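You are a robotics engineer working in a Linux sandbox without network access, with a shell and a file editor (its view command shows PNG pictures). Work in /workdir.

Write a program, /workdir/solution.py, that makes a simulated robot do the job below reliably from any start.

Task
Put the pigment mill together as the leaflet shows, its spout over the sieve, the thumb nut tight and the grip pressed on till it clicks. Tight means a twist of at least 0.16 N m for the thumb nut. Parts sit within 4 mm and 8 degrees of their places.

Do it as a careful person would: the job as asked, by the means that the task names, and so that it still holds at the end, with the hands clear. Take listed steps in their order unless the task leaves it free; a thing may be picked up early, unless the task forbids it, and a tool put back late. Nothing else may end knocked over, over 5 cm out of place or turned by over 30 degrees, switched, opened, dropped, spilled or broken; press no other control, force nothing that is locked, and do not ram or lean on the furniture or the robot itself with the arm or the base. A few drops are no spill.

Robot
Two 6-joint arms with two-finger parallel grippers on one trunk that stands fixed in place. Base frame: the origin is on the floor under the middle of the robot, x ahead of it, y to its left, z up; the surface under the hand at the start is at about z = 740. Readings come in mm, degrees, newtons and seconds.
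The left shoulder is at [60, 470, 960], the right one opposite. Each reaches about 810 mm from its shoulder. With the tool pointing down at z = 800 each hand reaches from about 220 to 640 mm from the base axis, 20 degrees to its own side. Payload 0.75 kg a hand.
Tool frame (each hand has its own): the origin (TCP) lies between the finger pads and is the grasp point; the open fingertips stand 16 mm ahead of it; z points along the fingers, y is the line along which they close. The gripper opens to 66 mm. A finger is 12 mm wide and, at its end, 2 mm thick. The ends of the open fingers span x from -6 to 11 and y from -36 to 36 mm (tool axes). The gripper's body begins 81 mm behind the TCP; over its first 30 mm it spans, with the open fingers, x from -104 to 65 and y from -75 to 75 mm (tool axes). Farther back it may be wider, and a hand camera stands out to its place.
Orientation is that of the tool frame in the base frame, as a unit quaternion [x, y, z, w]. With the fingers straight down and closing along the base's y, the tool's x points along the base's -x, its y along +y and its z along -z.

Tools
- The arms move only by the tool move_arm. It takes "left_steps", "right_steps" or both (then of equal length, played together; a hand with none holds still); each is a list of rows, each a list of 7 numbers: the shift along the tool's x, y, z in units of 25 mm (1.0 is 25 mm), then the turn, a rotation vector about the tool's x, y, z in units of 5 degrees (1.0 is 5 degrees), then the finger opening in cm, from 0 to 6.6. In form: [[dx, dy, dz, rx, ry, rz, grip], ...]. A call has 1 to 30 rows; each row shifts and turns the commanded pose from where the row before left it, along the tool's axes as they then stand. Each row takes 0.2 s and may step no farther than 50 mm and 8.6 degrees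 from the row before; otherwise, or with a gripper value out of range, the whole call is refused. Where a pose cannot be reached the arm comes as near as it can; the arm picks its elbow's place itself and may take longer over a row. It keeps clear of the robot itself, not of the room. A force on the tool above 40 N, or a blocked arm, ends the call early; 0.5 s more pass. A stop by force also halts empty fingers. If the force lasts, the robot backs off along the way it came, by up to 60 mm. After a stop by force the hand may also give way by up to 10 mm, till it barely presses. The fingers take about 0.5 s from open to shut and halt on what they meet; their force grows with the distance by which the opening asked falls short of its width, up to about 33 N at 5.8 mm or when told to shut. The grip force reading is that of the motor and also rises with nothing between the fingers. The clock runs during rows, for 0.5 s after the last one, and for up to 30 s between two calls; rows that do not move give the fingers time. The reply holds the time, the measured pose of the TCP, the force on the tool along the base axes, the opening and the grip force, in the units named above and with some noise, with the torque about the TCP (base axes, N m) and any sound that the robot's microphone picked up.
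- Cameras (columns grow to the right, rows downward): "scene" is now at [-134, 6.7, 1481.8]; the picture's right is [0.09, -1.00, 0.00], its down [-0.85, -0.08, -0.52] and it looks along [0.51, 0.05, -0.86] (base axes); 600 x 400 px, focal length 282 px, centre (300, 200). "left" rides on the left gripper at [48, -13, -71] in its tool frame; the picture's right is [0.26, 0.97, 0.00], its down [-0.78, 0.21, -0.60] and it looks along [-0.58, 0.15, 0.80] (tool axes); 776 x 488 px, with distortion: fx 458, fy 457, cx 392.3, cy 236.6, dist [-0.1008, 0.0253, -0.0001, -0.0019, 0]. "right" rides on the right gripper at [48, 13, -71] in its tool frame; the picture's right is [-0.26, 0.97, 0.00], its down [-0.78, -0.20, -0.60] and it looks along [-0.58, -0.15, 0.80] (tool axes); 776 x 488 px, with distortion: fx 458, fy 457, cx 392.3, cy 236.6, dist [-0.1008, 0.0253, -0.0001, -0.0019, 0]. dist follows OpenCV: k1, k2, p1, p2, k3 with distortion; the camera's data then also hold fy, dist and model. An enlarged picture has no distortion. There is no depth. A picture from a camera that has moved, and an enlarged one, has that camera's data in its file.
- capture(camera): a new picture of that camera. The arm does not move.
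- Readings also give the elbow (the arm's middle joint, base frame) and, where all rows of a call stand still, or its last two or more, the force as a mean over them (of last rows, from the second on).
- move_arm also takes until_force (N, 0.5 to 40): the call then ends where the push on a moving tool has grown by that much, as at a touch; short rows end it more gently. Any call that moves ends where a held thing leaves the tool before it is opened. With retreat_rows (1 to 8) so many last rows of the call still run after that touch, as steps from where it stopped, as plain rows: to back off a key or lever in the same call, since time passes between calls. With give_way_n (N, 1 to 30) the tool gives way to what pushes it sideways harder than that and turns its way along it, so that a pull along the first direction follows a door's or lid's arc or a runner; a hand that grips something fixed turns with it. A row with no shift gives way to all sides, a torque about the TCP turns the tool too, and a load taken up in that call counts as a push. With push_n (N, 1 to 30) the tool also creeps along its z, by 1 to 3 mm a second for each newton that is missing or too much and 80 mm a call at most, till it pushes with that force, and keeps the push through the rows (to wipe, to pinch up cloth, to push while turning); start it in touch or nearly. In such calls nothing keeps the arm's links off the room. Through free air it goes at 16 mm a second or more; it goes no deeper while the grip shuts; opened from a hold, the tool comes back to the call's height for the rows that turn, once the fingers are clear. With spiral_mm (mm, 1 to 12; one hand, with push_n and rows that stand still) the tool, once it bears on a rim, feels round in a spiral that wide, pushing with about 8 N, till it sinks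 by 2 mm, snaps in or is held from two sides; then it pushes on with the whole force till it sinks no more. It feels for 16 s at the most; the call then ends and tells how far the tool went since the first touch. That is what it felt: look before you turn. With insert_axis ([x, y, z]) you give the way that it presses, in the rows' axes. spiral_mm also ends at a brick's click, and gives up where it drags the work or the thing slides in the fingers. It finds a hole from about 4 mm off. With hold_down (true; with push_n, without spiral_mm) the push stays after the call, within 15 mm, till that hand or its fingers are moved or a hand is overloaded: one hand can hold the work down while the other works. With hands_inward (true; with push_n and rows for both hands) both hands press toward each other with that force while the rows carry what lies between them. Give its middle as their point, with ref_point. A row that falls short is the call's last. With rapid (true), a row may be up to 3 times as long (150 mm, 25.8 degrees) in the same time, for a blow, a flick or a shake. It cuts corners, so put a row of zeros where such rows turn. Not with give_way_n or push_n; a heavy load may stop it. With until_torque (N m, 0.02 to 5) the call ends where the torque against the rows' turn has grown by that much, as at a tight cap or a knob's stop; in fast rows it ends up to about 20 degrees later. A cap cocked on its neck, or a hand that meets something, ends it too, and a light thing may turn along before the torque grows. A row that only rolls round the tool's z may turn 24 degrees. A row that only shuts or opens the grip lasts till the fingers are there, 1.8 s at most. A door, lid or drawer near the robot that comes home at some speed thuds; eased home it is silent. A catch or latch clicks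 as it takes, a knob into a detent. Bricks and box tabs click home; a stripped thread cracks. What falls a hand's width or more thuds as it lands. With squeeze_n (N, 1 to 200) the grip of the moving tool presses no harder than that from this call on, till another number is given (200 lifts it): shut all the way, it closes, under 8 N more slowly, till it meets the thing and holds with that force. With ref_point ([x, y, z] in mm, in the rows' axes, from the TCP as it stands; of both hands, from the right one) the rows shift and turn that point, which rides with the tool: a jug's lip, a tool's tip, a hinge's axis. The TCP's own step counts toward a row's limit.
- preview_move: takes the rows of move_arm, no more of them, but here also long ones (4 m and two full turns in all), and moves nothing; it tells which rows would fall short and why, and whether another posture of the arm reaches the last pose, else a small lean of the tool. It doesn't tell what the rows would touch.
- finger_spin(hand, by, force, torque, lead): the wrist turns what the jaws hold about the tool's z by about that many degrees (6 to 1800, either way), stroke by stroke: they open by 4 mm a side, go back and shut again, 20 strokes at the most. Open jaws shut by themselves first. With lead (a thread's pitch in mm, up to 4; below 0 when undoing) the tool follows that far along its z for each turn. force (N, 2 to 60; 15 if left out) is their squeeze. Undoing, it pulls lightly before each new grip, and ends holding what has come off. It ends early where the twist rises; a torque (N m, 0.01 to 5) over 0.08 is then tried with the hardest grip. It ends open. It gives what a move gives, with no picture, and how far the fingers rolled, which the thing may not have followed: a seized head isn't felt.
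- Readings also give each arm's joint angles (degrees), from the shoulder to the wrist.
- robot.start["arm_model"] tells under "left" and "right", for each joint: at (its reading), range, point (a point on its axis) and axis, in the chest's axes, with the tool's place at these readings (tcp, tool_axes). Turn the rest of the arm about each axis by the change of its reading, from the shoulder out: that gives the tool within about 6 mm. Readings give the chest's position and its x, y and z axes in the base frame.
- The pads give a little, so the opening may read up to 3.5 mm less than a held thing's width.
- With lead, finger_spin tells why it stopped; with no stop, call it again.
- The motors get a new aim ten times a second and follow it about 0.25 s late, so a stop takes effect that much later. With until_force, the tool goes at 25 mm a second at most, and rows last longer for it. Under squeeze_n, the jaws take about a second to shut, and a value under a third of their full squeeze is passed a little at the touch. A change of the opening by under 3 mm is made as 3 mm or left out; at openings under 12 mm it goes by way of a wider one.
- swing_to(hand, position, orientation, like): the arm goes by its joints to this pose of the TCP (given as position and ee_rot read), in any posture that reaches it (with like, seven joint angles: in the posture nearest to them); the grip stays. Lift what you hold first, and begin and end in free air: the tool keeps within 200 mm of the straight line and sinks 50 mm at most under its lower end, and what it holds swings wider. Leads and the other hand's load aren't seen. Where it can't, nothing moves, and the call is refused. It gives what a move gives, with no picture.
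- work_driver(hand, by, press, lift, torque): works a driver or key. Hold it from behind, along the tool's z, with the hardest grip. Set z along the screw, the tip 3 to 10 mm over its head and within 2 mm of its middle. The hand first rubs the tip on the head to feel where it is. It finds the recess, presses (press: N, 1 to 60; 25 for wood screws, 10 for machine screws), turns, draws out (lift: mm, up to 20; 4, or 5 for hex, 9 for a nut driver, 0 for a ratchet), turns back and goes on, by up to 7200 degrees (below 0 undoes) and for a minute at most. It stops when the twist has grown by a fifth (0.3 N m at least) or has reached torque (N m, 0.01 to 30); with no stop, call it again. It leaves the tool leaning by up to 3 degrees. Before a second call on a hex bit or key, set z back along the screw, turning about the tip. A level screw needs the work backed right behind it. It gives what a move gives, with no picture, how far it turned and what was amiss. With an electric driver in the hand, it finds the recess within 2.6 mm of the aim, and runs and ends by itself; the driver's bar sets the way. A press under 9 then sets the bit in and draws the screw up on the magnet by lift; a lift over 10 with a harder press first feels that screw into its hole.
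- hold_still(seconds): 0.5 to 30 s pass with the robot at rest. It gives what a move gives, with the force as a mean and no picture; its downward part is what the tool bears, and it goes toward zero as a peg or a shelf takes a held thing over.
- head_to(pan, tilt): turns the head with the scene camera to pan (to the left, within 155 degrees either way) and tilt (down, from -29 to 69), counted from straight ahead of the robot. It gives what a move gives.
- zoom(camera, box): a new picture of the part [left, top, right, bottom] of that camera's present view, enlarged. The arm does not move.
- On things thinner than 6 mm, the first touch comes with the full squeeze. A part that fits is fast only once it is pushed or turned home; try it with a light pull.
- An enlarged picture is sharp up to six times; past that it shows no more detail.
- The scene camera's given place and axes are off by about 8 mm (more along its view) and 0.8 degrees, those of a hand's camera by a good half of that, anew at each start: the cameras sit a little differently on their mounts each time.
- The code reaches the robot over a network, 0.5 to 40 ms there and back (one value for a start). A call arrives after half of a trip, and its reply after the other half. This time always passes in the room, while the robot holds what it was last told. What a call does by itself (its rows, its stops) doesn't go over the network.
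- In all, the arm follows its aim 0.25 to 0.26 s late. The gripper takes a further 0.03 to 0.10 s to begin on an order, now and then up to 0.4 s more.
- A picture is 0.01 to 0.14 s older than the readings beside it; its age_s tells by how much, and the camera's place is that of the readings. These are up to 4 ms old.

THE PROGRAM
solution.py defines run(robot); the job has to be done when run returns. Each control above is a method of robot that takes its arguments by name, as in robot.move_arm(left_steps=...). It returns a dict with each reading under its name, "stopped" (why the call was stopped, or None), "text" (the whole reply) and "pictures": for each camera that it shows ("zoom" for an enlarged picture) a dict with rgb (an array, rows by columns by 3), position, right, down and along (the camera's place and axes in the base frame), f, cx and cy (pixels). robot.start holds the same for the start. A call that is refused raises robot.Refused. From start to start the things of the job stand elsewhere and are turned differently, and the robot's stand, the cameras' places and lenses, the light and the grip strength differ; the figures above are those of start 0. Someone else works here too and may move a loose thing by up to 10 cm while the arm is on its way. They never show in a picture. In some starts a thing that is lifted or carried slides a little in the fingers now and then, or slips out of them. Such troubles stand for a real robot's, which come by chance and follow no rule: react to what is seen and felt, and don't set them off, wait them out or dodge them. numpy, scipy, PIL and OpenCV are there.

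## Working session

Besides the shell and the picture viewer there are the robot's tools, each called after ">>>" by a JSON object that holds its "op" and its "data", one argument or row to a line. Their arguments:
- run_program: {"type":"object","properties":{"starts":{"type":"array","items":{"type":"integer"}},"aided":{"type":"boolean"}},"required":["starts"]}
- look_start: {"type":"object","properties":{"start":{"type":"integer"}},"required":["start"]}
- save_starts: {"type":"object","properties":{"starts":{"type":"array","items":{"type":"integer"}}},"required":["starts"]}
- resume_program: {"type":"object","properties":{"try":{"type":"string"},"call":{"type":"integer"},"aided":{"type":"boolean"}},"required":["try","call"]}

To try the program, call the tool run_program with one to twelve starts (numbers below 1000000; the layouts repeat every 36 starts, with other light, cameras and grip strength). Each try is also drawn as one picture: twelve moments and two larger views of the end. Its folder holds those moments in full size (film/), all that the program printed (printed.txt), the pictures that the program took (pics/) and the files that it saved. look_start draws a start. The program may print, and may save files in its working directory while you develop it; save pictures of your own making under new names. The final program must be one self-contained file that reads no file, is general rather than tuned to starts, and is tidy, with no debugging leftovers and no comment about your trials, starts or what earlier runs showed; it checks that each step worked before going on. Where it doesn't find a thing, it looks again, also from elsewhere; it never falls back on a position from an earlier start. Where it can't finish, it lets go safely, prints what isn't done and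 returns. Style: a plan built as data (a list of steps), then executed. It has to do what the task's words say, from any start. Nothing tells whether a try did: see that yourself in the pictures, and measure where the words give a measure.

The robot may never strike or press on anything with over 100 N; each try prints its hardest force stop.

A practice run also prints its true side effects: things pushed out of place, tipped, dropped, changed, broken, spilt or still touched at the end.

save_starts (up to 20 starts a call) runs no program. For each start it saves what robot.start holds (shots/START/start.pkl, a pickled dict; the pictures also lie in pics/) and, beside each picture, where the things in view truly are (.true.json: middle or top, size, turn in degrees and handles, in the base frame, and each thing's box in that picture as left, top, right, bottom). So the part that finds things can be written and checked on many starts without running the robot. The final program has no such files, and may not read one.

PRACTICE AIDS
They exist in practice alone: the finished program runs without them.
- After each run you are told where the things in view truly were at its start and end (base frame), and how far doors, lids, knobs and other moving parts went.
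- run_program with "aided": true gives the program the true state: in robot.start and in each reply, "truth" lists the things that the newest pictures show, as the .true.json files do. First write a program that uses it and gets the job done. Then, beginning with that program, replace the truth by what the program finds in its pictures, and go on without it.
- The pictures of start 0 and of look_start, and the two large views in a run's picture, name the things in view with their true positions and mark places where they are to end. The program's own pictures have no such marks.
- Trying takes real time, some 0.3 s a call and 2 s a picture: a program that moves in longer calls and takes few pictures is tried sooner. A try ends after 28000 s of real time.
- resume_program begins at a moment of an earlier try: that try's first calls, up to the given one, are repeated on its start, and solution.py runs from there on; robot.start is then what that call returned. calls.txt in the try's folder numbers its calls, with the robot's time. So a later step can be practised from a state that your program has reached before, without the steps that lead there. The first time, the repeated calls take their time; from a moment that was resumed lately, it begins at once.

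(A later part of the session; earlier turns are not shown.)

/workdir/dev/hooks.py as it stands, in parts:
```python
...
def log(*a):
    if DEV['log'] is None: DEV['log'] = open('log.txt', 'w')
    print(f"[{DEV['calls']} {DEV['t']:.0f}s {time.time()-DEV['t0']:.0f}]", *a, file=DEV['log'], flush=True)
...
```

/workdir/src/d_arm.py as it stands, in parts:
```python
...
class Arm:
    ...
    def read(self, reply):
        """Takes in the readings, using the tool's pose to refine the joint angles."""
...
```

View /workdir/runs/024_start37/film.png

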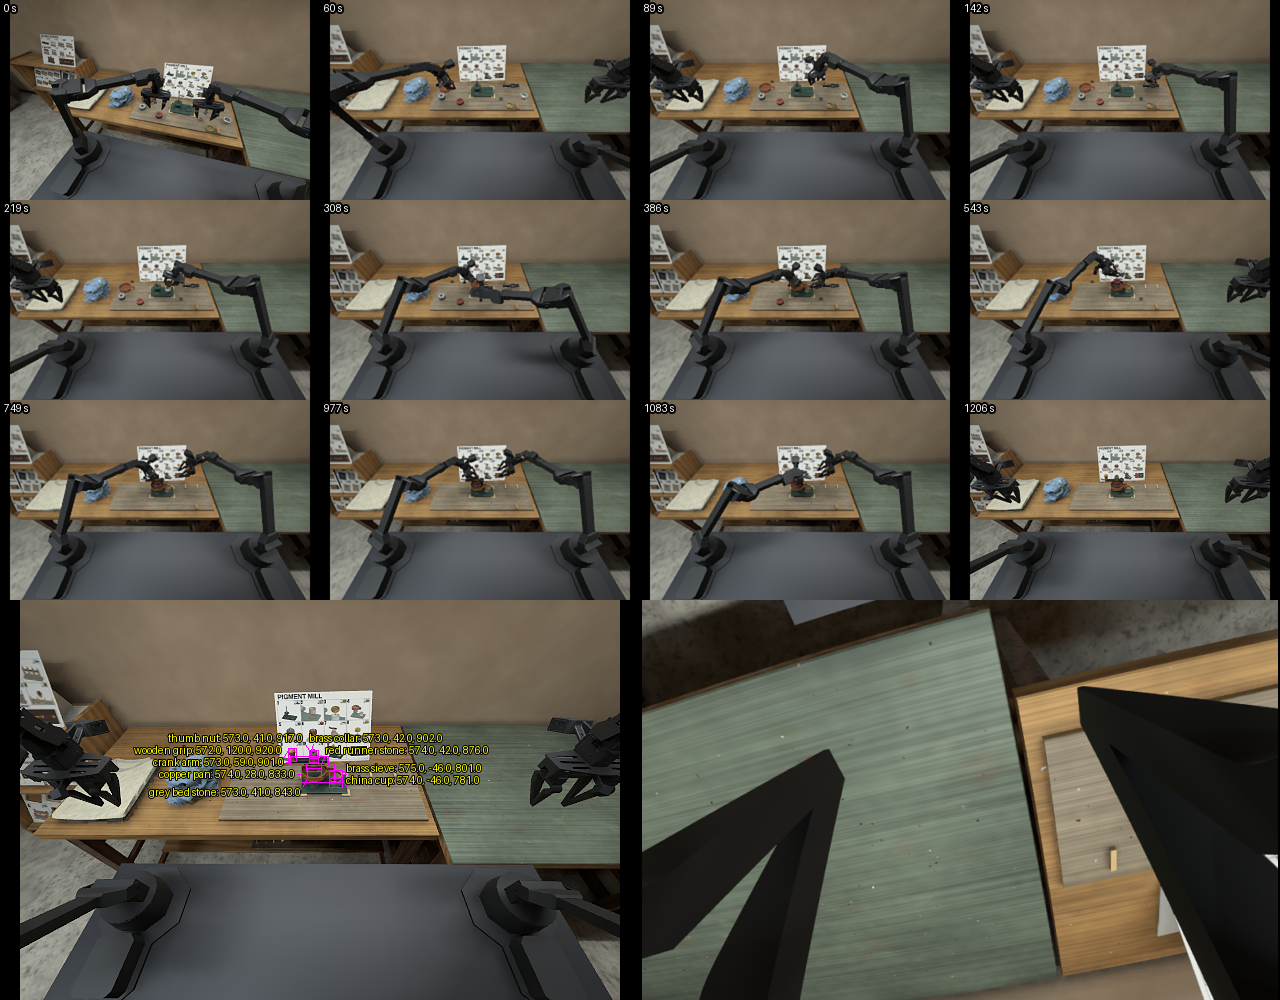

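```bash
cd /workdir && for s in 37 42 41 44; do echo == $s; grep "stroke \[\|nut at" runs/024_start$s/log.txt | tail -7 | cut -c1-150; done; du -sh runs; df -h /workdir | tail -1; cat > dev/sum.py <<'E'
import sys,re,glob
for d in sorted(glob.glob(f'runs/{sys.argv[1]}_start*')):
    L=open(d+'/log.txt').read().split('\n'); print('==',d,L[-2][:22])
    for l in L:
        if 'TROUBLE' in l or 'Traceback' in l or 'fell short' in l: print('  ',l[:200])
        elif 'REPLY' in l and 'torque grew' not in l and 'snap' not in l: print('  ',l[:160])
    print('   stirs',sum('stirred' in l for l in L),'heights',sum('] height' in l for l in L),'thread',sum('] thread' in l for l in L),'push',[re.search(r'push (\S+)',l)[1] for l in L if '] push' in l and l.endswith('True')],'routes',[float(re.search(r' ([\d.]+) \[\(',l)[1]) for l in L if '] route' in l])
E
```

```text
== 37
[640 1057s 1655] nut at 0.570546533347283 true [  0.   0. 166.] yaw 45 tilt 0 | mine [  0.31  -0.21 166.12] yaw 72.6 tilt 0.4
[643 1066s 1677]  stroke [-0.03, -0.25, 0.18] [-0.58 -1.33  1.95 -0.04 -0.58  0.61]
[648 1070s 1683] nut at 0.33157266260866436 true [  0.   0. 165.] yaw -27 tilt 0 | mine [  0.25  -0.12 165.88] yaw 69.3 tilt 0.3
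[651 1079s 1701]  stroke [-0.08, 0.19, -0.29] [-3.46 -1.15  1.64  0.3   0.16 27.12]
[657 1083s 1706] nut at 0.3874523706922446 true [  0.   0. 165.] yaw -69 tilt 0 | mine [  0.5   -0.21 165.94] yaw 71.5 tilt 0.4
[660 1088s 1715]  stroke [-0.04, 0.02, -0.32] [-3.78 -3.98 -0.56 -0.46 -0.   63.99]
[666 1091s 1720] nut at 0.3037811889580553 true [  0.   0. 165.] yaw -69 tilt 0 | mine [  0.41  -0.29 165.85] yaw 74.1 tilt 0.4
== 42
[624 905s 1560] nut at 0.7910189314690115 true [  0.   0. 166.] yaw -126 tilt 0 | mine [  0.03  -0.66 166.34] yaw 62.1 tilt 0.1
[628 920s 1595]  stroke [-0.03, 0.08, 0.16] [ 1.28 -0.24  3.94 -0.54 -0.26  0.34]
[633 924s 1603] nut at 0.2719815740258582 true [  0.   0. 166.] yaw 90 tilt 0 | mine [ -0.03  -0.54 165.82] yaw 60.9 tilt 0.1
[636 937s 1634]  stroke [-0.06, 0.22, -0.42] [-2.59 -2.04  0.38  0.07 -0.23 59.82]
[642 941s 1641] nut at 0.0022797077870109206 true [  0.   1. 165.] yaw 5 tilt 0 | mine [ -0.1   -0.61 165.55] yaw 63.9 tilt 0.2
[645 946s 1648]  stroke [-0.3, 0.03, -0.42] [ -5.51  -5.12  -1.04  -0.22   0.04 133.22]
[651 948s 1653] nut at 0.029290227886008324 true [  0.   0. 165.] yaw 5 tilt 0 | mine [ -0.13  -0.68 165.58] yaw 64.9 tilt 0.1
== 41
[596 1022s 1526] nut at 0.6750543824751958 true [  0.   0. 166.] yaw 121 tilt 0 | mine [ -0.34   0.23 166.22] yaw 140.2 tilt 0.2
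[600 1036s 1559]  stroke [-0.09, -0.2, 0.1] [ 1.89  1.26 -0.01  0.5   0.32  0.48]
[605 1042s 1567] nut at 0.206190408627549 true [  0.   0. 166.] yaw 1 tilt 0 | mine [ -0.28   0.23 165.76] yaw 141.2 tilt 0.2
[609 1060s 1616]  stroke [0.15, 0.1, -0.2] [1.86 1.77 0.64 0.27 1.06 2.35]
[615 1066s 1625] nut at 0.028406198119569126 true [  0.   0. 165.] yaw -108 tilt 0 | mine [ -0.26   0.01 165.58] yaw 139.4 tilt 0.2
[618 1070s 1631]  stroke [-0.1, 0.1, -0.48] [ -7.57  -7.34   0.93  -0.33   0.19 111.66]
[624 1073s 1638] nut at -0.024554482924827425 true [  0.   0. 165.] yaw -108 tilt 0 | mine [ -0.27   0.09 165.53] yaw 137.7 tilt 0.1
== 44
[610 975s 1589] nut at 0.5371823626522882 true [  0.   0. 166.] yaw 13 tilt 0 | mine [  0.27  -0.51 166.09] yaw -108.3 tilt 0.5
[615 998s 1652]  stroke [-0.27, 0.18, 0.15] [-0.46 -0.3  -1.83  0.23  0.24 -0.21]
[620 1005s 1660] nut at -0.23732932847497068 true [  0.   0. 165.] yaw 159 tilt 0 | mine [  0.26  -0.48 165.31] yaw -110.4 tilt 0.2
[623 1014s 1678]  stroke [-0.05, 0.02, -0.17] [ -7.35   0.73  -0.31   0.17   0.82 179.4 ]
[629 1017s 1683] nut at -0.22542804158752006 true [  0.   0. 165.] yaw 127 tilt 0 | mine [  0.22  -0.55 165.32] yaw -112.6 tilt 0.4
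[632 1025s 1696]  stroke [-0.07, 0.0, -0.51] [ -5.87   0.01  -0.27  -0.     0.12 179.99]
[638 1028s 1701] nut at -0.20692989939027484 true [  0.   0. 165.] yaw 120 tilt 0 | mine [  0.24  -0.56 165.34] yaw -117.8 tilt 0.3
5.5G	runs
/dev/vda        252G  7.6G   74G  10% /
```

>>> {"op": "run_program", "data": {
  "starts": [36,39,40,43,45,46,47,48,50,52,53,55],
  "aided": true
}}

```text
start 36: the program ran to its end; ended at 1476 s after 758 calls; force stops 0; side effects: mill grip on the floor; picture: runs/025_start36/film.png
truly, at the start (base frame, mm): china cup middle [609.0, -310.0, 764.0], turned -23.0 degrees; brass sieve middle [334.0, -283.0, 762.0], turned -4.0 degrees; copper pan middle [576.0, 361.0, 763.0], turned -155.0 degrees; grey bed stone middle [401.0, 375.0, 768.0], turned -9.0 degrees; red runner stone middle [392.0, 284.0, 769.0], turned -3.0 degrees; crank arm middle [539.0, -253.0, 780.0], turned -90.0 degrees; brass collar middle [399.0, 147.0, 759.0], turned 20.0 degrees; thumb nut middle [385.0, -376.0, 760.0], turned 138.0 degrees; wooden grip middle [285.0, -219.0, 761.0], turned 146.0 degrees; mill stand middle [474.0, 0.0, 835.0], turned -90.0 degrees; mill work board middle [444.0, 5.0, 751.0], turned -90.0 degrees; blue work t-shirt middle [482.0, 552.0, 784.0], its own corners (two of the hem, then the upper outer ends) [[576.0, 560.0, 744.0], [472.0, 533.0, 742.0], [563.0, 681.0, 752.0], [551.0, 493.0, 741.0]], the middle of its top edge [372.0, 584.0, 744.0], 12% lying open
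truly, at the end (base frame, mm): china cup middle [473.0, -46.0, 781.0], turned 66.0 degrees; brass sieve middle [473.0, -45.0, 801.0], turned -108.0 degrees; copper pan middle [473.0, 29.0, 833.0], turned -90.0 degrees; grey bed stone middle [473.0, 41.0, 843.0], turned 90.0 degrees; red runner stone middle [472.0, 41.0, 876.0], turned 93.0 degrees; crank arm middle [470.0, 59.0, 901.0], turned -87.0 degrees; brass collar middle [473.0, 42.0, 902.0], turned -53.0 degrees; thumb nut middle [473.0, 41.0, 917.0], turned 37.0 degrees; blue work t-shirt middle [482.0, 552.0, 783.0], its own corners (two of the hem, then the upper outer ends) [[576.0, 560.0, 743.0], [472.0, 533.0, 742.0], [562.0, 682.0, 752.0], [551.0, 493.0, 741.0]], the middle of its top edge [372.0, 584.0, 744.0], 12% lying open
Could not press the grip on till it clicks: the grip is nowhere to be seen.
Could not press the grip on till it clicks: the grip is nowhere to be seen.
Could not press the grip on till it clicks: the grip is nowhere to be seen.
Could not press the grip on till it clicks: the grip is nowhere to be seen.
Could not press the grip on till it clicks: the grip is nowhere to be seen.
Could not press the grip on till it clicks: the grip is nowhere to be seen.
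Not done: press the grip on till it clicks; take the hands away.

start 39: the program ran to its end; ended at 557 s after 271 calls; force stops 0; side effects: none; picture: runs/025_start39/film.png
truly, at the start (base frame, mm): china cup middle [350.0, 1.0, 769.0], turned -25.0 degrees; brass sieve middle [280.0, 130.0, 757.0], turned -163.0 degrees; copper pan middle [550.0, 522.0, 763.0], turned 9.0 degrees; grey bed stone middle [356.0, 554.0, 768.0], turned 87.0 degrees; red runner stone middle [416.0, 409.0, 769.0], turned 172.0 degrees; crank arm middle [539.0, -103.0, 780.0], turned -90.0 degrees; brass collar middle [434.0, 515.0, 759.0], turned 0.0 degrees; thumb nut middle [361.0, 87.0, 760.0], turned 35.0 degrees; wooden grip middle [310.0, -169.0, 765.0], turned -110.0 degrees; mill work board middle [444.0, 155.0, 751.0], turned -90.0 degrees; mill stand middle [474.0, 150.0, 835.0], turned -90.0 degrees
truly, at the end (base frame, mm): china cup middle [474.0, 101.0, 781.0], turned -54.0 degrees; brass sieve middle [390.0, 103.0, 770.0], turned -126.0 degrees; copper pan middle [550.0, 522.0, 763.0], turned 8.0 degrees; grey bed stone middle [356.0, 554.0, 768.0], turned 87.0 degrees; red runner stone middle [416.0, 409.0, 769.0], turned 171.0 degrees; crank arm middle [539.0, -103.0, 780.0], turned -90.0 degrees; brass collar middle [434.0, 515.0, 759.0], turned 0.0 degrees; thumb nut middle [361.0, 86.0, 760.0], turned 34.0 degrees; wooden grip middle [316.0, -171.0, 765.0], turned -31.0 degrees
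Could not put the sieve on the cup: the left arm was stopped: stopped in row 12 (left hand): the held thing left the tool; the commanded pose is now the measured one.
Could not put the sieve on the cup: the sieve is not where it was.
Could not put the sieve on the cup: the sieve is not where it was.
Could not put the sieve on the cup: the sieve lies otherwise than planned for.
Could not put the sieve on the cup: the sieve is not where it was.
Could not put the sieve on the cup: the sieve is nowhere to be seen.
Not done: put the sieve on the cup; put the pan on the post, its spout over the sieve; put the bed stone on the post; put the runner stone on the bed stone; put the crank on the runner stone; put the collar on the crank; screw the thumb nut tight; press the grip on till it clicks; take the hands away.

start 40: the program ran to its end; ended at 1017 s after 660 calls; force stops 0; side effects: none; picture: runs/025_start40/film.png
truly, at the start (base frame, mm): china cup middle [332.0, -371.0, 769.0], turned -118.0 degrees; brass sieve middle [466.0, -256.0, 762.0], turned -75.0 degrees; copper pan middle [600.0, 337.0, 763.0], turned -171.0 degrees; grey bed stone middle [545.0, 145.0, 768.0], turned -165.0 degrees; red runner stone middle [409.0, 143.0, 769.0], turned 0.0 degrees; crank arm middle [539.0, -253.0, 780.0], turned -90.0 degrees; brass collar middle [423.0, 239.0, 759.0], turned 1.0 degrees; thumb nut middle [465.0, -325.0, 760.0], turned -104.0 degrees; wooden grip middle [646.0, -309.0, 753.0], turned 148.0 degrees; mill stand middle [474.0, 0.0, 835.0], turned -90.0 degrees; mill work board middle [444.0, 5.0, 751.0], turned -90.0 degrees
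truly, at the end (base frame, mm): china cup middle [474.0, -46.0, 781.0], turned 153.0 degrees; brass sieve middle [475.0, -45.0, 801.0], turned -92.0 degrees; copper pan middle [474.0, 29.0, 833.0], turned -90.0 degrees; grey bed stone middle [474.0, 41.0, 843.0], turned -90.0 degrees; red runner stone middle [474.0, 41.0, 876.0], turned 91.0 degrees; crank arm middle [474.0, 58.0, 901.0], turned -89.0 degrees; brass collar middle [475.0, 41.0, 902.0], turned -95.0 degrees; thumb nut middle [474.0, 41.0, 917.0], turned 143.0 degrees; wooden grip middle [473.0, 120.0, 920.0], turned 54.0 degrees; blue work t-shirt middle [482.0, 552.0, 784.0], its own corners (two of the hem, then the upper outer ends) [[576.0, 560.0, 744.0], [472.0, 533.0, 742.0], [563.0, 681.0, 752.0], [551.0, 493.0, 741.0]], the middle of its top edge [372.0, 584.0, 744.0], 12% lying open
The mill is put together.

start 43: the program ran to its end; ended at 1087 s after 656 calls; force stops 0; side effects: none; picture: runs/025_start43/film.png
truly, at the start (base frame, mm): china cup middle [660.0, -228.0, 764.0], turned -75.0 degrees; brass sieve middle [381.0, 52.0, 762.0], turned -63.0 degrees; copper pan middle [593.0, 343.0, 763.0], turned 175.0 degrees; grey bed stone middle [568.0, 242.0, 768.0], turned -180.0 degrees; red runner stone middle [427.0, 207.0, 769.0], turned 149.0 degrees; crank arm middle [589.0, -203.0, 780.0], turned -90.0 degrees; brass collar middle [449.0, 292.0, 759.0], turned -100.0 degrees; thumb nut middle [417.0, -34.0, 760.0], turned 53.0 degrees; wooden grip middle [324.0, -133.0, 757.0], turned 132.0 degrees; mill stand middle [524.0, 50.0, 835.0], turned -90.0 degrees; mill work board middle [494.0, 55.0, 751.0], turned -90.0 degrees; blue work t-shirt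 middle [532.0, 603.0, 784.0], its own corners (two of the hem, then the upper outer ends) [[626.0, 611.0, 744.0], [521.0, 584.0, 742.0], [612.0, 731.0, 752.0], [601.0, 543.0, 741.0]], the middle of its top edge [422.0, 634.0, 744.0], 12% lying open
truly, at the end (base frame, mm): china cup middle [525.0, 4.0, 781.0], turned 2.0 degrees; brass sieve middle [525.0, 5.0, 801.0], turned -113.0 degrees; copper pan middle [525.0, 78.0, 833.0], turned -89.0 degrees; grey bed stone middle [525.0, 91.0, 843.0], turned -90.0 degrees; red runner stone middle [525.0, 91.0, 876.0], turned 92.0 degrees; crank arm middle [525.0, 106.0, 901.0], turned -88.0 degrees; brass collar middle [526.0, 91.0, 902.0], turned 152.0 degrees; thumb nut middle [525.0, 91.0, 917.0], turned -173.0 degrees; wooden grip middle [523.0, 168.0, 920.0], turned 159.0 degrees
Could not screw the thumb nut tight: the left arm was stopped: stopped in row 6 (left hand): the held thing left the tool; the commanded pose is now the measured one.
The mill is put together.

start 45: the program ran to its end; ended at 1108 s after 714 calls; force stops 0; side effects: none; picture: runs/025_start45/film.png
truly, at the start (base frame, mm): china cup middle [281.0, 30.0, 765.0], turned -33.0 degrees; brass sieve middle [308.0, -83.0, 762.0], turned -132.0 degrees; copper pan middle [573.0, 459.0, 763.0], turned 80.0 degrees; grey bed stone middle [347.0, 527.0, 768.0], turned -18.0 degrees; red runner stone middle [392.0, 355.0, 769.0], turned -54.0 degrees; crank arm middle [539.0, -103.0, 780.0], turned -90.0 degrees; brass collar middle [568.0, 323.0, 759.0], turned 23.0 degrees; thumb nut middle [283.0, -234.0, 753.0], turned -61.0 degrees; wooden grip middle [427.0, -128.0, 765.0], turned 109.0 degrees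; mill stand middle [474.0, 150.0, 835.0], turned -90.0 degrees; mill work board middle [444.0, 155.0, 751.0], turned -90.0 degrees; blue work t-shirt middle [482.0, 703.0, 784.0], its own corners (two of the hem, then the upper outer ends) [[576.0, 711.0, 744.0], [471.0, 684.0, 742.0], [562.0, 831.0, 752.0], [551.0, 643.0, 741.0]], the middle of its top edge [372.0, 734.0, 744.0], 12% lying open
truly, at the end (base frame, mm): china cup middle [475.0, 101.0, 781.0], turned 179.0 degrees; brass sieve middle [475.0, 101.0, 801.0], turned -42.0 degrees; copper pan middle [476.0, 177.0, 833.0], turned -90.0 degrees; grey bed stone middle [476.0, 189.0, 843.0], turned 90.0 degrees; red runner stone middle [476.0, 189.0, 876.0], turned -180.0 degrees; crank arm middle [476.0, 206.0, 901.0], turned -90.0 degrees; brass collar middle [476.0, 189.0, 902.0], turned 20.0 degrees; thumb nut middle [475.0, 189.0, 917.0], turned 62.0 degrees; wooden grip middle [476.0, 267.0, 920.0], turned 65.0 degrees
Could not put the runner stone on the bed stone: no free way for the left arm.
The mill is put together.

start 46: the program ran to its end; ended at 1006 s after 660 calls; force stops 0; side effects: none; picture: runs/025_start46/film.png
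truly, at the start (base frame, mm): china cup middle [451.0, -261.0, 769.0], turned -98.0 degrees; brass sieve middle [284.0, -105.0, 758.0], turned 59.0 degrees; copper pan middle [569.0, 351.0, 763.0], turned -91.0 degrees; grey bed stone middle [344.0, 268.0, 768.0], turned -103.0 degrees; red runner stone middle [471.0, 231.0, 769.0], turned 124.0 degrees; crank arm middle [539.0, -253.0, 780.0], turned -90.0 degrees; brass collar middle [438.0, 415.0, 754.0], turned -38.0 degrees; thumb nut middle [284.0, -306.0, 753.0], turned -155.0 degrees; wooden grip middle [375.0, -36.0, 765.0], turned 19.0 degrees; mill stand middle [474.0, 0.0, 835.0], turned -90.0 degrees; mill work board middle [444.0, 5.0, 751.0], turned -90.0 degrees; blue work t-shirt middle [482.0, 553.0, 784.0], its own corners (two of the hem, then the upper outer ends) [[576.0, 561.0, 744.0], [471.0, 534.0, 742.0], [563.0, 681.0, 752.0], [551.0, 493.0, 741.0]], the middle of its top edge [372.0, 584.0, 744.0], 12% lying open
truly, at the end (base frame, mm): china cup middle [476.0, -47.0, 781.0], turned -25.0 degrees; brass sieve middle [477.0, -47.0, 801.0], turned -94.0 degrees; copper pan middle [476.0, 26.0, 833.0], turned -90.0 degrees; grey bed stone middle [475.0, 39.0, 843.0], turned -90.0 degrees; red runner stone middle [475.0, 40.0, 876.0], turned -179.0 degrees; crank arm middle [476.0, 57.0, 901.0], turned -89.0 degrees; brass collar middle [475.0, 39.0, 902.0], turned 152.0 degrees; thumb nut middle [475.0, 40.0, 917.0], turned -173.0 degrees; wooden grip middle [475.0, 119.0, 920.0], turned -130.0 degrees; blue work t-shirt middle [482.0, 553.0, 784.0], its own corners (two of the hem, then the upper outer ends) [[576.0, 561.0, 744.0], [471.0, 534.0, 742.0], [563.0, 681.0, 752.0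], [551.0, 493.0, 741.0]], the middle of its top edge [372.0, 584.0, 744.0], 12% lying open
Could not put the cup into the ring: the cup is not where it was.
The mill is put together.

start 47: the program ran to its end; ended at 1085 s after 712 calls; force stops 0; side effects: none; picture: runs/025_start47/film.png
truly, at the start (base frame, mm): china cup middle [554.0, -431.0, 769.0], turned -148.0 degrees; brass sieve middle [300.0, -146.0, 762.0], turned -45.0 degrees; copper pan middle [611.0, 247.0, 761.0], turned 16.0 degrees; grey bed stone middle [355.0, 340.0, 768.0], turned 103.0 degrees; red runner stone middle [396.0, 138.0, 769.0], turned -147.0 degrees; crank arm middle [539.0, -303.0, 780.0], turned -90.0 degrees; brass collar middle [448.0, 232.0, 759.0], turned -6.0 degrees; thumb nut middle [322.0, -231.0, 760.0], turned 47.0 degrees; wooden grip middle [476.0, -454.0, 760.0], turned -88.0 degrees; mill stand middle [474.0, -50.0, 835.0], turned -90.0 degrees; mill work board middle [444.0, -45.0, 751.0], turned -90.0 degrees
truly, at the end (base frame, mm): china cup middle [475.0, -96.0, 781.0], turned -27.0 degrees; brass sieve middle [475.0, -96.0, 801.0], turned -59.0 degrees; copper pan middle [474.0, -22.0, 833.0], turned -89.0 degrees; grey bed stone middle [474.0, -8.0, 843.0], turned -1.0 degrees; red runner stone middle [474.0, -9.0, 876.0], turned -89.0 degrees; crank arm middle [474.0, 7.0, 901.0], turned -89.0 degrees; brass collar middle [474.0, -9.0, 902.0], turned -111.0 degrees; thumb nut middle [474.0, -9.0, 917.0], turned -62.0 degrees; wooden grip middle [472.0, 69.0, 920.0], turned -103.0 degrees; blue work t-shirt middle [482.0, 503.0, 784.0], its own corners (two of the hem, then the upper outer ends) [[576.0,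 511.0, 744.0], [471.0, 484.0, 742.0], [563.0, 631.0, 752.0], [551.0, 443.0, 741.0]], the middle of its top edge [372.0, 534.0, 744.0], 12% lying open
Could not press the grip on till it clicks: the grip does not sit in its place.
The mill is put together.

start 48: the program ran to its end; ended at 684 s after 593 calls; force stops 0; side effects: none; picture: runs/025_start48/film.png
truly, at the start (base frame, mm): china cup middle [364.0, -381.0, 769.0], turned 28.0 degrees; brass sieve middle [328.0, -241.0, 762.0], turned 28.0 degrees; copper pan middle [569.0, 347.0, 763.0], turned -28.0 degrees; grey bed stone middle [394.0, 375.0, 768.0], turned -80.0 degrees; red runner stone middle [397.0, 242.0, 769.0], turned -108.0 degrees; crank arm middle [539.0, -253.0, 780.0], turned -90.0 degrees; brass collar middle [406.0, 148.0, 759.0], turned -26.0 degrees; thumb nut middle [278.0, -386.0, 755.0], turned 91.0 degrees; wooden grip middle [474.0, -214.0, 765.0], turned -132.0 degrees; mill stand middle [474.0, 0.0, 835.0], turned -90.0 degrees; mill work board middle [444.0, 5.0, 751.0], turned -90.0 degrees; mill leaflet middle [728.0, 39.0, 873.0], turned -92.0 degrees; blue work t-shirt middle [482.0, 553.0, 784.0], its own corners (two of the hem, then the upper outer ends) [[576.0, 561.0, 744.0], [471.0, 534.0, 742.0], [563.0, 681.0, 752.0], [551.0, 493.0, 741.0]], the middle of its top edge [372.0, 584.0, 744.0], 12% lying open
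truly, at the end (base frame, mm): china cup middle [474.0, -49.0, 781.0], turned 151.0 degrees; brass sieve middle [474.0, -49.0, 801.0], turned -92.0 degrees; copper pan middle [474.0, 28.0, 833.0], turned -90.0 degrees; grey bed stone middle [474.0, 40.0, 843.0], turned -180.0 degrees; red runner stone middle [474.0, 40.0, 876.0], turned 177.0 degrees; crank arm middle [474.0, 57.0, 901.0], turned -93.0 degrees; brass collar middle [475.0, 40.0, 902.0], turned -9.0 degrees; thumb nut middle [278.0, -386.0, 755.0], turned 91.0 degrees; wooden grip middle [479.0, -218.0, 765.0], turned -52.0 degrees; blue work t-shirt middle [482.0, 553.0, 784.0], its own corners (two of the hem, then the upper outer ends) [[576.0, 561.0, 744.0], [471.0, 534.0, 742.0], [563.0, 681.0, 752.0], [551.0, 493.0, 741.0]], the middle of its top edge [372.0, 584.0, 744.0], 12% lying open
Could not put the cup into the ring: the right arm was stopped: stopped in row 7 (right hand): the held thing left the tool; the commanded pose is now the measured one.
Could not put the collar on the crank: the collar is not where it was.
Could not screw the thumb nut tight: no grip takes the thumb nut to its place.
Could not screw the thumb nut tight: no grip takes the thumb nut to its place.
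Could not screw the thumb nut tight: no grip takes the thumb nut to its place.
Could not screw the thumb nut tight: no grip takes the thumb nut to its place.
Could not screw the thumb nut tight: no grip takes the thumb nut to its place.
Could not screw the thumb nut tight: no grip takes the thumb nut to its place.
Not done: screw the thumb nut tight; press the grip on till it clicks; take the hands away.

start 50: the program did not end by itself; ended at 18 s after 39 calls; force stops 0; side effects: none; picture: runs/025_start50/film.png
truly, at the start (base frame, mm): china cup middle [444.0, -264.0, 769.0], turned 77.0 degrees; brass sieve middle [347.0, -99.0, 762.0], turned 97.0 degrees; copper pan middle [557.0, 377.0, 763.0], turned -164.0 degrees; grey bed stone middle [405.0, 328.0, 768.0], turned 31.0 degrees; red runner stone middle [418.0, 220.0, 769.0], turned -65.0 degrees; crank arm middle [539.0, -203.0, 780.0], turned -90.0 degrees; brass collar middle [345.0, 468.0, 753.0], turned -32.0 degrees; thumb nut middle [300.0, -218.0, 760.0], turned 94.0 degrees; wooden grip middle [335.0, -352.0, 761.0], turned -98.0 degrees; mill stand middle [474.0, 50.0, 835.0], turned -90.0 degrees; mill work board middle [444.0, 55.0, 751.0], turned -90.0 degrees; blue work t-shirt middle [482.0, 602.0, 784.0], its own corners (two of the hem, then the upper outer ends) [[576.0, 610.0, 744.0], [472.0, 583.0, 742.0], [563.0, 731.0, 752.0], [551.0, 543.0, 741.0]], the middle of its top edge [372.0, 634.0, 744.0], 12% lying open
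truly, at the end (base frame, mm): china cup middle [444.0, -264.0, 769.0], turned 77.0 degrees; brass sieve middle [347.0, -99.0, 762.0], turned 97.0 degrees; copper pan middle [557.0, 377.0, 763.0], turned -164.0 degrees; grey bed stone middle [405.0, 328.0, 768.0], turned 31.0 degrees; red runner stone middle [418.0, 220.0, 769.0], turned -65.0 degrees; crank arm middle [539.0, -203.0, 780.0], turned -90.0 degrees; brass collar middle [345.0, 468.0, 753.0], turned -32.0 degrees; thumb nut middle [300.0, -218.0, 760.0], turned 94.0 degrees; wooden grip middle [335.0, -352.0, 761.0], turned -98.0 degrees

start 52: the program ran to its end; ended at 664 s after 565 calls; force stops 0; side effects: none; picture: runs/025_start52/film.png
truly, at the start (base frame, mm): china cup middle [331.0, -330.0, 769.0], turned 43.0 degrees; brass sieve middle [301.0, -53.0, 762.0], turned -88.0 degrees; copper pan middle [519.0, 357.0, 763.0], turned -90.0 degrees; grey bed stone middle [388.0, 327.0, 768.0], turned 104.0 degrees; red runner stone middle [625.0, 322.0, 757.0], turned 146.0 degrees; crank arm middle [539.0, -203.0, 780.0], turned -90.0 degrees; brass collar middle [523.0, 194.0, 759.0], turned 127.0 degrees; thumb nut middle [566.0, 90.0, 760.0], turned 119.0 degrees; wooden grip middle [244.0, -105.0, 753.0], turned -33.0 degrees; mill stand middle [474.0, 50.0, 835.0], turned -90.0 degrees; mill work board middle [444.0, 55.0, 751.0], turned -90.0 degrees; mill leaflet middle [710.0, 39.0, 873.0], turned -89.0 degrees
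truly, at the end (base frame, mm): china cup middle [475.0, 2.0, 781.0], turned -92.0 degrees; brass sieve middle [475.0, 1.0, 801.0], turned -163.0 degrees; copper pan middle [475.0, 77.0, 833.0], turned -89.0 degrees; grey bed stone middle [475.0, 90.0, 843.0], turned -180.0 degrees; red runner stone middle [475.0, 90.0, 876.0], turned 91.0 degrees; crank arm middle [475.0, 106.0, 901.0], turned -88.0 degrees; brass collar middle [475.0, 91.0, 902.0], turned 127.0 degrees; thumb nut middle [566.0, 90.0, 760.0], turned 119.0 degrees; wooden grip middle [244.0, -105.0, 753.0], turned -33.0 degrees
Could not put the bed stone on the post: no free way for the left arm.
Could not screw the thumb nut tight: no grip takes the thumb nut to its place.
Could not screw the thumb nut tight: no grip takes the thumb nut to its place.
Could not screw the thumb nut tight: no grip takes the thumb nut to its place.
Could not screw the thumb nut tight: no grip takes the thumb nut to its place.
Could not screw the thumb nut tight: no grip takes the thumb nut to its place.
Could not screw the thumb nut tight: no grip takes the thumb nut to its place.
Not done: screw the thumb nut tight; press the grip on till it clicks; take the hands away.

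start 53: the program ran to its end; ended at 1021 s after 692 calls; force stops 0; side effects: none; picture: runs/025_start53/film.png
truly, at the start (base frame, mm): china cup middle [448.0, -340.0, 769.0], turned -100.0 degrees; brass sieve middle [373.0, 49.0, 762.0], turned 22.0 degrees; copper pan middle [563.0, 309.0, 763.0], turned -100.0 degrees; grey bed stone middle [410.0, 253.0, 768.0], turned -105.0 degrees; red runner stone middle [397.0, 147.0, 769.0], turned -80.0 degrees; crank arm middle [589.0, -303.0, 780.0], turned -90.0 degrees; brass collar middle [600.0, 140.0, 759.0], turned 70.0 degrees; thumb nut middle [333.0, -179.0, 751.0], turned -89.0 degrees; wooden grip middle [495.0, -190.0, 765.0], turned -105.0 degrees; mill stand middle [524.0, -50.0, 835.0], turned -90.0 degrees; mill work board middle [494.0, -45.0, 751.0], turned -90.0 degrees
truly, at the end (base frame, mm): china cup middle [522.0, -98.0, 781.0], turned -85.0 degrees; brass sieve middle [522.0, -98.0, 801.0], turned 7.0 degrees; copper pan middle [524.0, -23.0, 833.0], turned -90.0 degrees; grey bed stone middle [523.0, -10.0, 843.0], turned 179.0 degrees; red runner stone middle [523.0, -10.0, 876.0], turned 0.0 degrees; crank arm middle [522.0, 6.0, 901.0], turned -90.0 degrees; brass collar middle [523.0, -10.0, 902.0], turned 99.0 degrees; thumb nut middle [524.0, -10.0, 917.0], turned -143.0 degrees; wooden grip middle [523.0, 68.0, 920.0], turned 120.0 degrees
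Could not put the cup into the ring: the cup is not where it was.
The mill is put together.

start 55: the program ran to its end; ended at 1059 s after 695 calls; force stops 0; side effects: none; picture: runs/025_start55/film.png
truly, at the start (base frame, mm): china cup middle [476.0, -303.0, 769.0], turned -173.0 degrees; brass sieve middle [412.0, -62.0, 762.0], turned 125.0 degrees; copper pan middle [553.0, 191.0, 763.0], turned 26.0 degrees; grey bed stone middle [418.0, 158.0, 768.0], turned -61.0 degrees; red runner stone middle [547.0, 323.0, 769.0], turned -166.0 degrees; crank arm middle [589.0, -253.0, 780.0], turned -90.0 degrees; brass collar middle [516.0, 412.0, 756.0], turned 28.0 degrees; thumb nut middle [330.0, -78.0, 751.0], turned -51.0 degrees; wooden grip middle [601.0, -366.0, 765.0], turned 157.0 degrees; mill stand middle [524.0, 0.0, 835.0], turned -90.0 degrees; mill work board middle [494.0, 5.0, 751.0], turned -90.0 degrees
truly, at the end (base frame, mm): china cup middle [526.0, -46.0, 781.0], turned -7.0 degrees; brass sieve middle [526.0, -45.0, 801.0], turned 66.0 degrees; copper pan middle [526.0, 28.0, 833.0], turned -90.0 degrees; grey bed stone middle [526.0, 41.0, 843.0], turned 0.0 degrees; red runner stone middle [526.0, 42.0, 876.0], turned 90.0 degrees; crank arm middle [526.0, 58.0, 901.0], turned -90.0 degrees; brass collar middle [525.0, 41.0, 902.0], turned -131.0 degrees; thumb nut middle [525.0, 41.0, 917.0], turned -23.0 degrees; wooden grip middle [526.0, 120.0, 920.0], turned 158.0 degrees
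The mill is put together.
```

```bash
cd /workdir; python3 dev/sum.py 025 | cut -c1-220 | uniq; echo; cat runs/025_start50/log.txt | cut -c1-200; cat runs/025_start50/printed.txt | tail; ls runs/025_start50
```

```text
== runs/025_start36 [758 1476s 2385] CHECK
   [262 402s 842] REPLY move_arm None ['heard: thud']
   [574 994s 1846] TROUBLE press_on (<<run_path>.Fitter object at 0x7ff25c9b5d30>, 'grip') the grip is nowhere to be seen 
   [610 1087s 1950] TROUBLE press_on (<<run_path>.Fitter object at 0x7ff25c9b5d30>, 'grip') the grip is nowhere to be seen 
   [646 1183s 2060] TROUBLE press_on (<<run_path>.Fitter object at 0x7ff25c9b5d30>, 'grip') the grip is nowhere to be seen 
   [682 1276s 2162] TROUBLE press_on (<<run_path>.Fitter object at 0x7ff25c9b5d30>, 'grip') the grip is nowhere to be seen 
   [718 1373s 2275] TROUBLE press_on (<<run_path>.Fitter object at 0x7ff25c9b5d30>, 'grip') the grip is nowhere to be seen 
   [754 1465s 2378] TROUBLE press_on (<<run_path>.Fitter object at 0x7ff25c9b5d30>, 'grip') the grip is nowhere to be seen 
   stirs 1 heights 7 thread 1 push [] routes [0.67, 0.19, 3.46, 2.75, 0.65, 1.88, 0.71, 1.67]
== runs/025_start39 [271 557s 898] CHECKPO
   [127 205s 392] REPLY move_arm stopped in row 12 (left hand): the held thing left the tool; the commanded pose is now the measured one ['stopped in row 12 (left 
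   [128 206s 393] TROUBLE place (<<run_path>.Fitter object at 0x7f49db3b5d30>, 'sieve') the left arm was stopped: stopped in row 12 (left hand): the held thing left the tool; the commanded pose is now th
   [157 279s 493] TROUBLE place (<<run_path>.Fitter object at 0x7f49db3b5d30>, 'sieve') the sieve is not where it was 
   [187 355s 593] TROUBLE place (<<run_path>.Fitter object at 0x7f49db3b5d30>, 'sieve') the sieve is not where it was 
   [206 393s 652] TROUBLE place (<<run_path>.Fitter object at 0x7f49db3b5d30>, 'sieve') the sieve lies otherwise than planned for 
   [236 473s 773] TROUBLE place (<<run_path>.Fitter object at 0x7f49db3b5d30>, 'sieve') the sieve is not where it was 
   [267 546s 889] TROUBLE place (<<run_path>.Fitter object at 0x7f49db3b5d30>, 'sieve') the sieve is nowhere to be seen 
   stirs 0 heights 1 thread 0 push [] routes [0.19, 0.19, 2.55, 1.91, 4.89, 1.42]
== runs/025_start40 [660 1017s 1813] CHECK
   stirs 2 heights 8 thread 1 push ['24'] routes [0.47, 0.25, 5.34, 2.59, 0.79, 2.12, 0.88, 1.57, 7.49]
== runs/025_start43 [656 1087s 1908] CHECK
   [421 662s 1200] REPLY move_arm stopped in row 6 (left hand): the held thing left the tool; the commanded pose is now the measured one ['stopped in row 6 (left h
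   [422 663s 1201] TROUBLE screw_on (<<run_path>.Fitter object at 0x7f14f01bdd30>, 'thumb nut') the left arm was stopped: stopped in row 6 (left hand): the held thing left the tool; the commanded pose is
   stirs 3 heights 8 thread 1 push ['15'] routes [1.55, 1.03, 3.11, 2.52, 0.69, 5.97, 1.25, 0.85, 0.87, 0.87, 5.31, 1.26]
== runs/025_start45 [714 1108s 1925] CHECK
   [284 382s 742] TROUBLE place (<<run_path>.Fitter object at 0x7f014dfbdd30>, 'runner stone') no free way for the left arm 
   stirs 4 heights 8 thread 1 push ['18'] routes [0.38, 0.37, 2.63, 2.89, 0.17, 4.76, 0.07, 0.05, 5.59, 0.03, 5.33, 1.3]
== runs/025_start46 [660 1006s 1766] CHECK
   [89 138s 298] TROUBLE place (<<run_path>.Fitter object at 0x7f219a9bdd30>, 'cup') the cup is not where it was 
   stirs 6 heights 8 thread 1 push ['6'] routes [0.41, 0.41, 0.26, 3.05, 2.59, 0.59, 1.89, 0.3, 1.88, 2.8]
== runs/025_start47 [712 1085s 1961] CHECK
   [652 978s 1792] TROUBLE press_on (<<run_path>.Fitter object at 0x7fd8473bdd30>, 'grip') the grip does not sit in its place 
   [678 1018s 1845] REPLY move_arm None ['heard: pop']
   stirs 5 heights 9 thread 1 push ['18', '6'] routes [0.2, 0.07, 3.32, 2.94, 1.07, 1.26, 1.25, 1.22, 2.42, 0.66]
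== runs/025_start48 [593 684s 1208] CHECKP
   [105 151s 301] REPLY move_arm stopped in row 7 (right hand): the held thing left the tool; the commanded pose is now the measured one ['stopped in row 7 (right 
   [106 152s 301] TROUBLE place (<<run_path>.Fitter object at 0x7fc0b2fb5d30>, 'cup') the right arm was stopped: stopped in row 7 (right hand): the held thing left the tool; the commanded pose is now the
   [438 590s 1045] TROUBLE place (<<run_path>.Fitter object at 0x7fc0b2fb5d30>, 'collar') the collar is not where it was 
   [506 666s 1160] TROUBLE screw_on (<<run_path>.Fitter object at 0x7fc0b2fb5d30>, 'thumb nut') no grip takes the thumb nut to its place 
   [523 669s 1170] TROUBLE screw_on (<<run_path>.Fitter object at 0x7fc0b2fb5d30>, 'thumb nut') no grip takes the thumb nut to its place 
   [540 672s 1180] TROUBLE screw_on (<<run_path>.Fitter object at 0x7fc0b2fb5d30>, 'thumb nut') no grip takes the thumb nut to its place 
   [557 675s 1189] TROUBLE screw_on (<<run_path>.Fitter object at 0x7fc0b2fb5d30>, 'thumb nut') no grip takes the thumb nut to its place 
   [574 678s 1198] TROUBLE screw_on (<<run_path>.Fitter object at 0x7fc0b2fb5d30>, 'thumb nut') no grip takes the thumb nut to its place 
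   [591 681s 1207] TROUBLE screw_on (<<run_path>.Fitter object at 0x7fc0b2fb5d30>, 'thumb nut') no grip takes the thumb nut to its place 
   stirs 2 heights 7 thread 0 push [] routes [0.46, 0.46, 0.27, 2.63, 2.6, 0.63, 1.79, 0.74, 1.93]
== runs/025_start50 [39 13s 45] slid [-0.2
   stirs 0 heights 0 thread 0 push [] routes []
== runs/025_start52 [565 664s 1220] CHECKP
   [227 309s 612] TROUBLE place (<<run_path>.Fitter object at 0x7f14f8bb5d30>, 'bed stone') no free way for the left arm 
   [478 647s 1176] TROUBLE screw_on (<<run_path>.Fitter object at 0x7f14f8bb5d30>, 'thumb nut') no grip takes the thumb nut to its place 
   [495 650s 1184] TROUBLE screw_on (<<run_path>.Fitter object at 0x7f14f8bb5d30>, 'thumb nut') no grip takes the thumb nut to its place 
   [512 652s 1194] TROUBLE screw_on (<<run_path>.Fitter object at 0x7f14f8bb5d30>, 'thumb nut') no grip takes the thumb nut to its place 
   [529 656s 1202] TROUBLE screw_on (<<run_path>.Fitter object at 0x7f14f8bb5d30>, 'thumb nut') no grip takes the thumb nut to its place 
   [546 658s 1210] TROUBLE screw_on (<<run_path>.Fitter object at 0x7f14f8bb5d30>, 'thumb nut') no grip takes the thumb nut to its place 
   [563 662s 1219] TROUBLE screw_on (<<run_path>.Fitter object at 0x7f14f8bb5d30>, 'thumb nut') no grip takes the thumb nut to its place 
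   stirs 5 heights 7 thread 0 push [] routes [0.72, 0.62, 2.97, 2.62, 0.46, 4.88, 0.76, 0.65]
== runs/025_start53 [692 1021s 1880] CHECK
   [89 135s 298] TROUBLE place (<<run_path>.Fitter object at 0x7fda7a1b9d30>, 'cup') the cup is not where it was 
   stirs 0 heights 8 thread 1 push ['6'] routes [0.47, 0.47, 0.34, 4.14, 3.27, 1.51, 2.24, 2.09, 2.1, 2.0]
== runs/025_start55 [695 1059s 1889] CHECK
   stirs 5 heights 8 thread 2 push ['18'] routes [0.71, 0.56, 3.99, 2.69, 1.03, 6.21, 0.63, 1.22, 5.42, 1.27]

[9 13s 25] fit_stand [0.76 0.76 0.76 0.76 0.76 0.66 0.66]
[24 13s 35] fit_stand [0.71 0.71 0.71]
[24 13s 35] #1 stand 0.71
[24 13s 36] stand [480.1   90.37 752.  ] -90.35128154904706 eye [ 12.85  -0.   -17.02   0.35  -0.52   0.35]
[39 13s 45] slid [-0.24 -0.01 -0.    0.   -0.    0.33]
calls.txt
film
film.png
log.txt
pics
printed.txt
solution.py
v
```

```bash
cd /workdir && cat /sys/fs/cgroup/memory.events /sys/fs/cgroup/memory.max /sys/fs/cgroup/memory.peak 2>&1; free -m; dmesg 2>&1 | tail -5; for d in runs/025*; do echo $d $(stat -c %w $d | cut -c12-19) $(stat -c %y $d/log.txt | cut -c12-19); done; tail -3 runs/025_start50/calls.txt | cut -c1-200; cat dev/sv.py dev/det.py
```

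```text
cat: /sys/fs/cgroup/memory.events: No such file or directory
cat: /sys/fs/cgroup/memory.max: No such file or directory
cat: /sys/fs/cgroup/memory.peak: No such file or directory
               total        used        free      shared  buff/cache   available
Mem:            3984         386        2761          13        1081        3597
Swap:              0           0           0
bash: line 164: dmesg: command not found
runs/025_start36 23:26:19 00:06:06
runs/025_start39 23:26:20 23:41:19
runs/025_start40 23:26:42 23:56:57
runs/025_start43 23:26:31 23:58:22
runs/025_start45 23:26:32 23:58:40
runs/025_start46 23:26:20 23:55:48
runs/025_start47 23:26:32 23:59:16
runs/025_start48 23:26:42 23:46:53
runs/025_start50 23:26:40 23:27:27
runs/025_start52 23:26:20 23:46:42
runs/025_start53 23:26:32 23:57:56
runs/025_start55 23:26:42 23:58:13
37 17.6 s zoom
38 17.7 s zoom
39 17.7 s zoom
exec(open('/workdir/dev/ds.py').read())
def survey(n):
    s=pickle.load(open(f'/workdir/data/survey/{n}.pkl','rb')); f=load('/workdir/runs/016_start18/ck_ready.pkl')
    b=f.bench; b.parts=f.parts=mill_parts(); b.board.T=b.stand.T=s['board']; b.stand.shape=stand_shape()
    for a,q in zip(f.arms,s['q']): a.calibration[:]=0; a.trim=np.eye(4); a.q=q; a.tool.T=a.tool_at(q)
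    b.deck=b.fixtures[1]
    v=mkview(s); f.lookout.eye=v.frame; DEV['truth']=s['truth']; DEV['draw']=False
    return f,v,s
exec(open('/workdir/dev/sv.py').read())
GT,_=pickle.load(open('/workdir/data/survey/gt.pkl','rb'))
ORDER=['pan','crank','runner stone','cup','bed stone','sieve','collar','grip','thumb nut']
ims=[]; DEV['log']=open('/dev/null','w'); DEV['all']=False
for n in map(int,sys.argv[2:]):
    f,v,s=survey(n); t0=time.time(); S=Search(f.bench,v); out=[]
    tr=s['truth']; st=tr['mill stand']; move=f.bench.stand.T@inv(pose(st['centre'])@rz(st['yaw'])@shift(-40,0,-83))
    for k in sorted(ORDER,key=lambda k:-f.parts[k].radius):
        p=f.parts[k]; DEV['res']=[]; S.find(p); sc=DEV['score']
        t=tr[TRUE[k]]; c=p.shape.corners; d=apply(p.T,(c.min(0)+c.max(0))/2)-apply(move,t['centre'])
        best=max(DEV['res'],key=lambda r:r[0],default=(0,0))
        other=max([r[0] for r in DEV['res'] if norm(r[2][:3,3]-p.T[:3,3])>60],default=0)
        alt=max([r[0] for r in DEV['res'] if norm(r[2][:3,3]-p.T[:3,3])<=60 and angle_between(r[2][:3,2],p.T[:3,2])>20],default=0)
        dy=wrap(twist(inv(move)@p.T)-t['yaw'],p.symmetry) if p.symmetry else 0
        bad=norm(d)>4 or abs(lean(p.T)-t['tilt'])>6 or abs(dy)>6 or sc<.5 or other>sc-.2
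        if bad: print(n,k,f'{sc:.2f}',best[1],f'other {other:.2f} alt {alt:.2f}',d,f"tilt {lean(p.T):.0f}/{t['tilt']} dyaw {dy:.0f}"); ims.append(crop(v,p,W=300,H=240)); o=max([r for r in DEV['res'] if norm(r[2][:3,3]-p.T[:3,3])>60],key=lambda r:r[0],default=(0,0,p.T)); ims.append(crop(v,Frame(o[2],shape=p.shape),W=300,H=240)); print('    other',o[1],o[2][:3,3],lean(o[2]).round())
        p.found=False; T=p.T; bl=S.blobs(p,12); rank=np.argmin(norm(bl-apply(GT[n][k],p.middle),axis=1)); p.found=sc>.5; out.append(f'{sc:.2f}/{other:.2f}/{alt:.2f}#{rank}')
    print(n,f'{time.time()-t0:.0f}s',*out,flush=True)
if ims: sheet(ims,6,f'/tmp/m{sys.argv[1]}.jpg')
```

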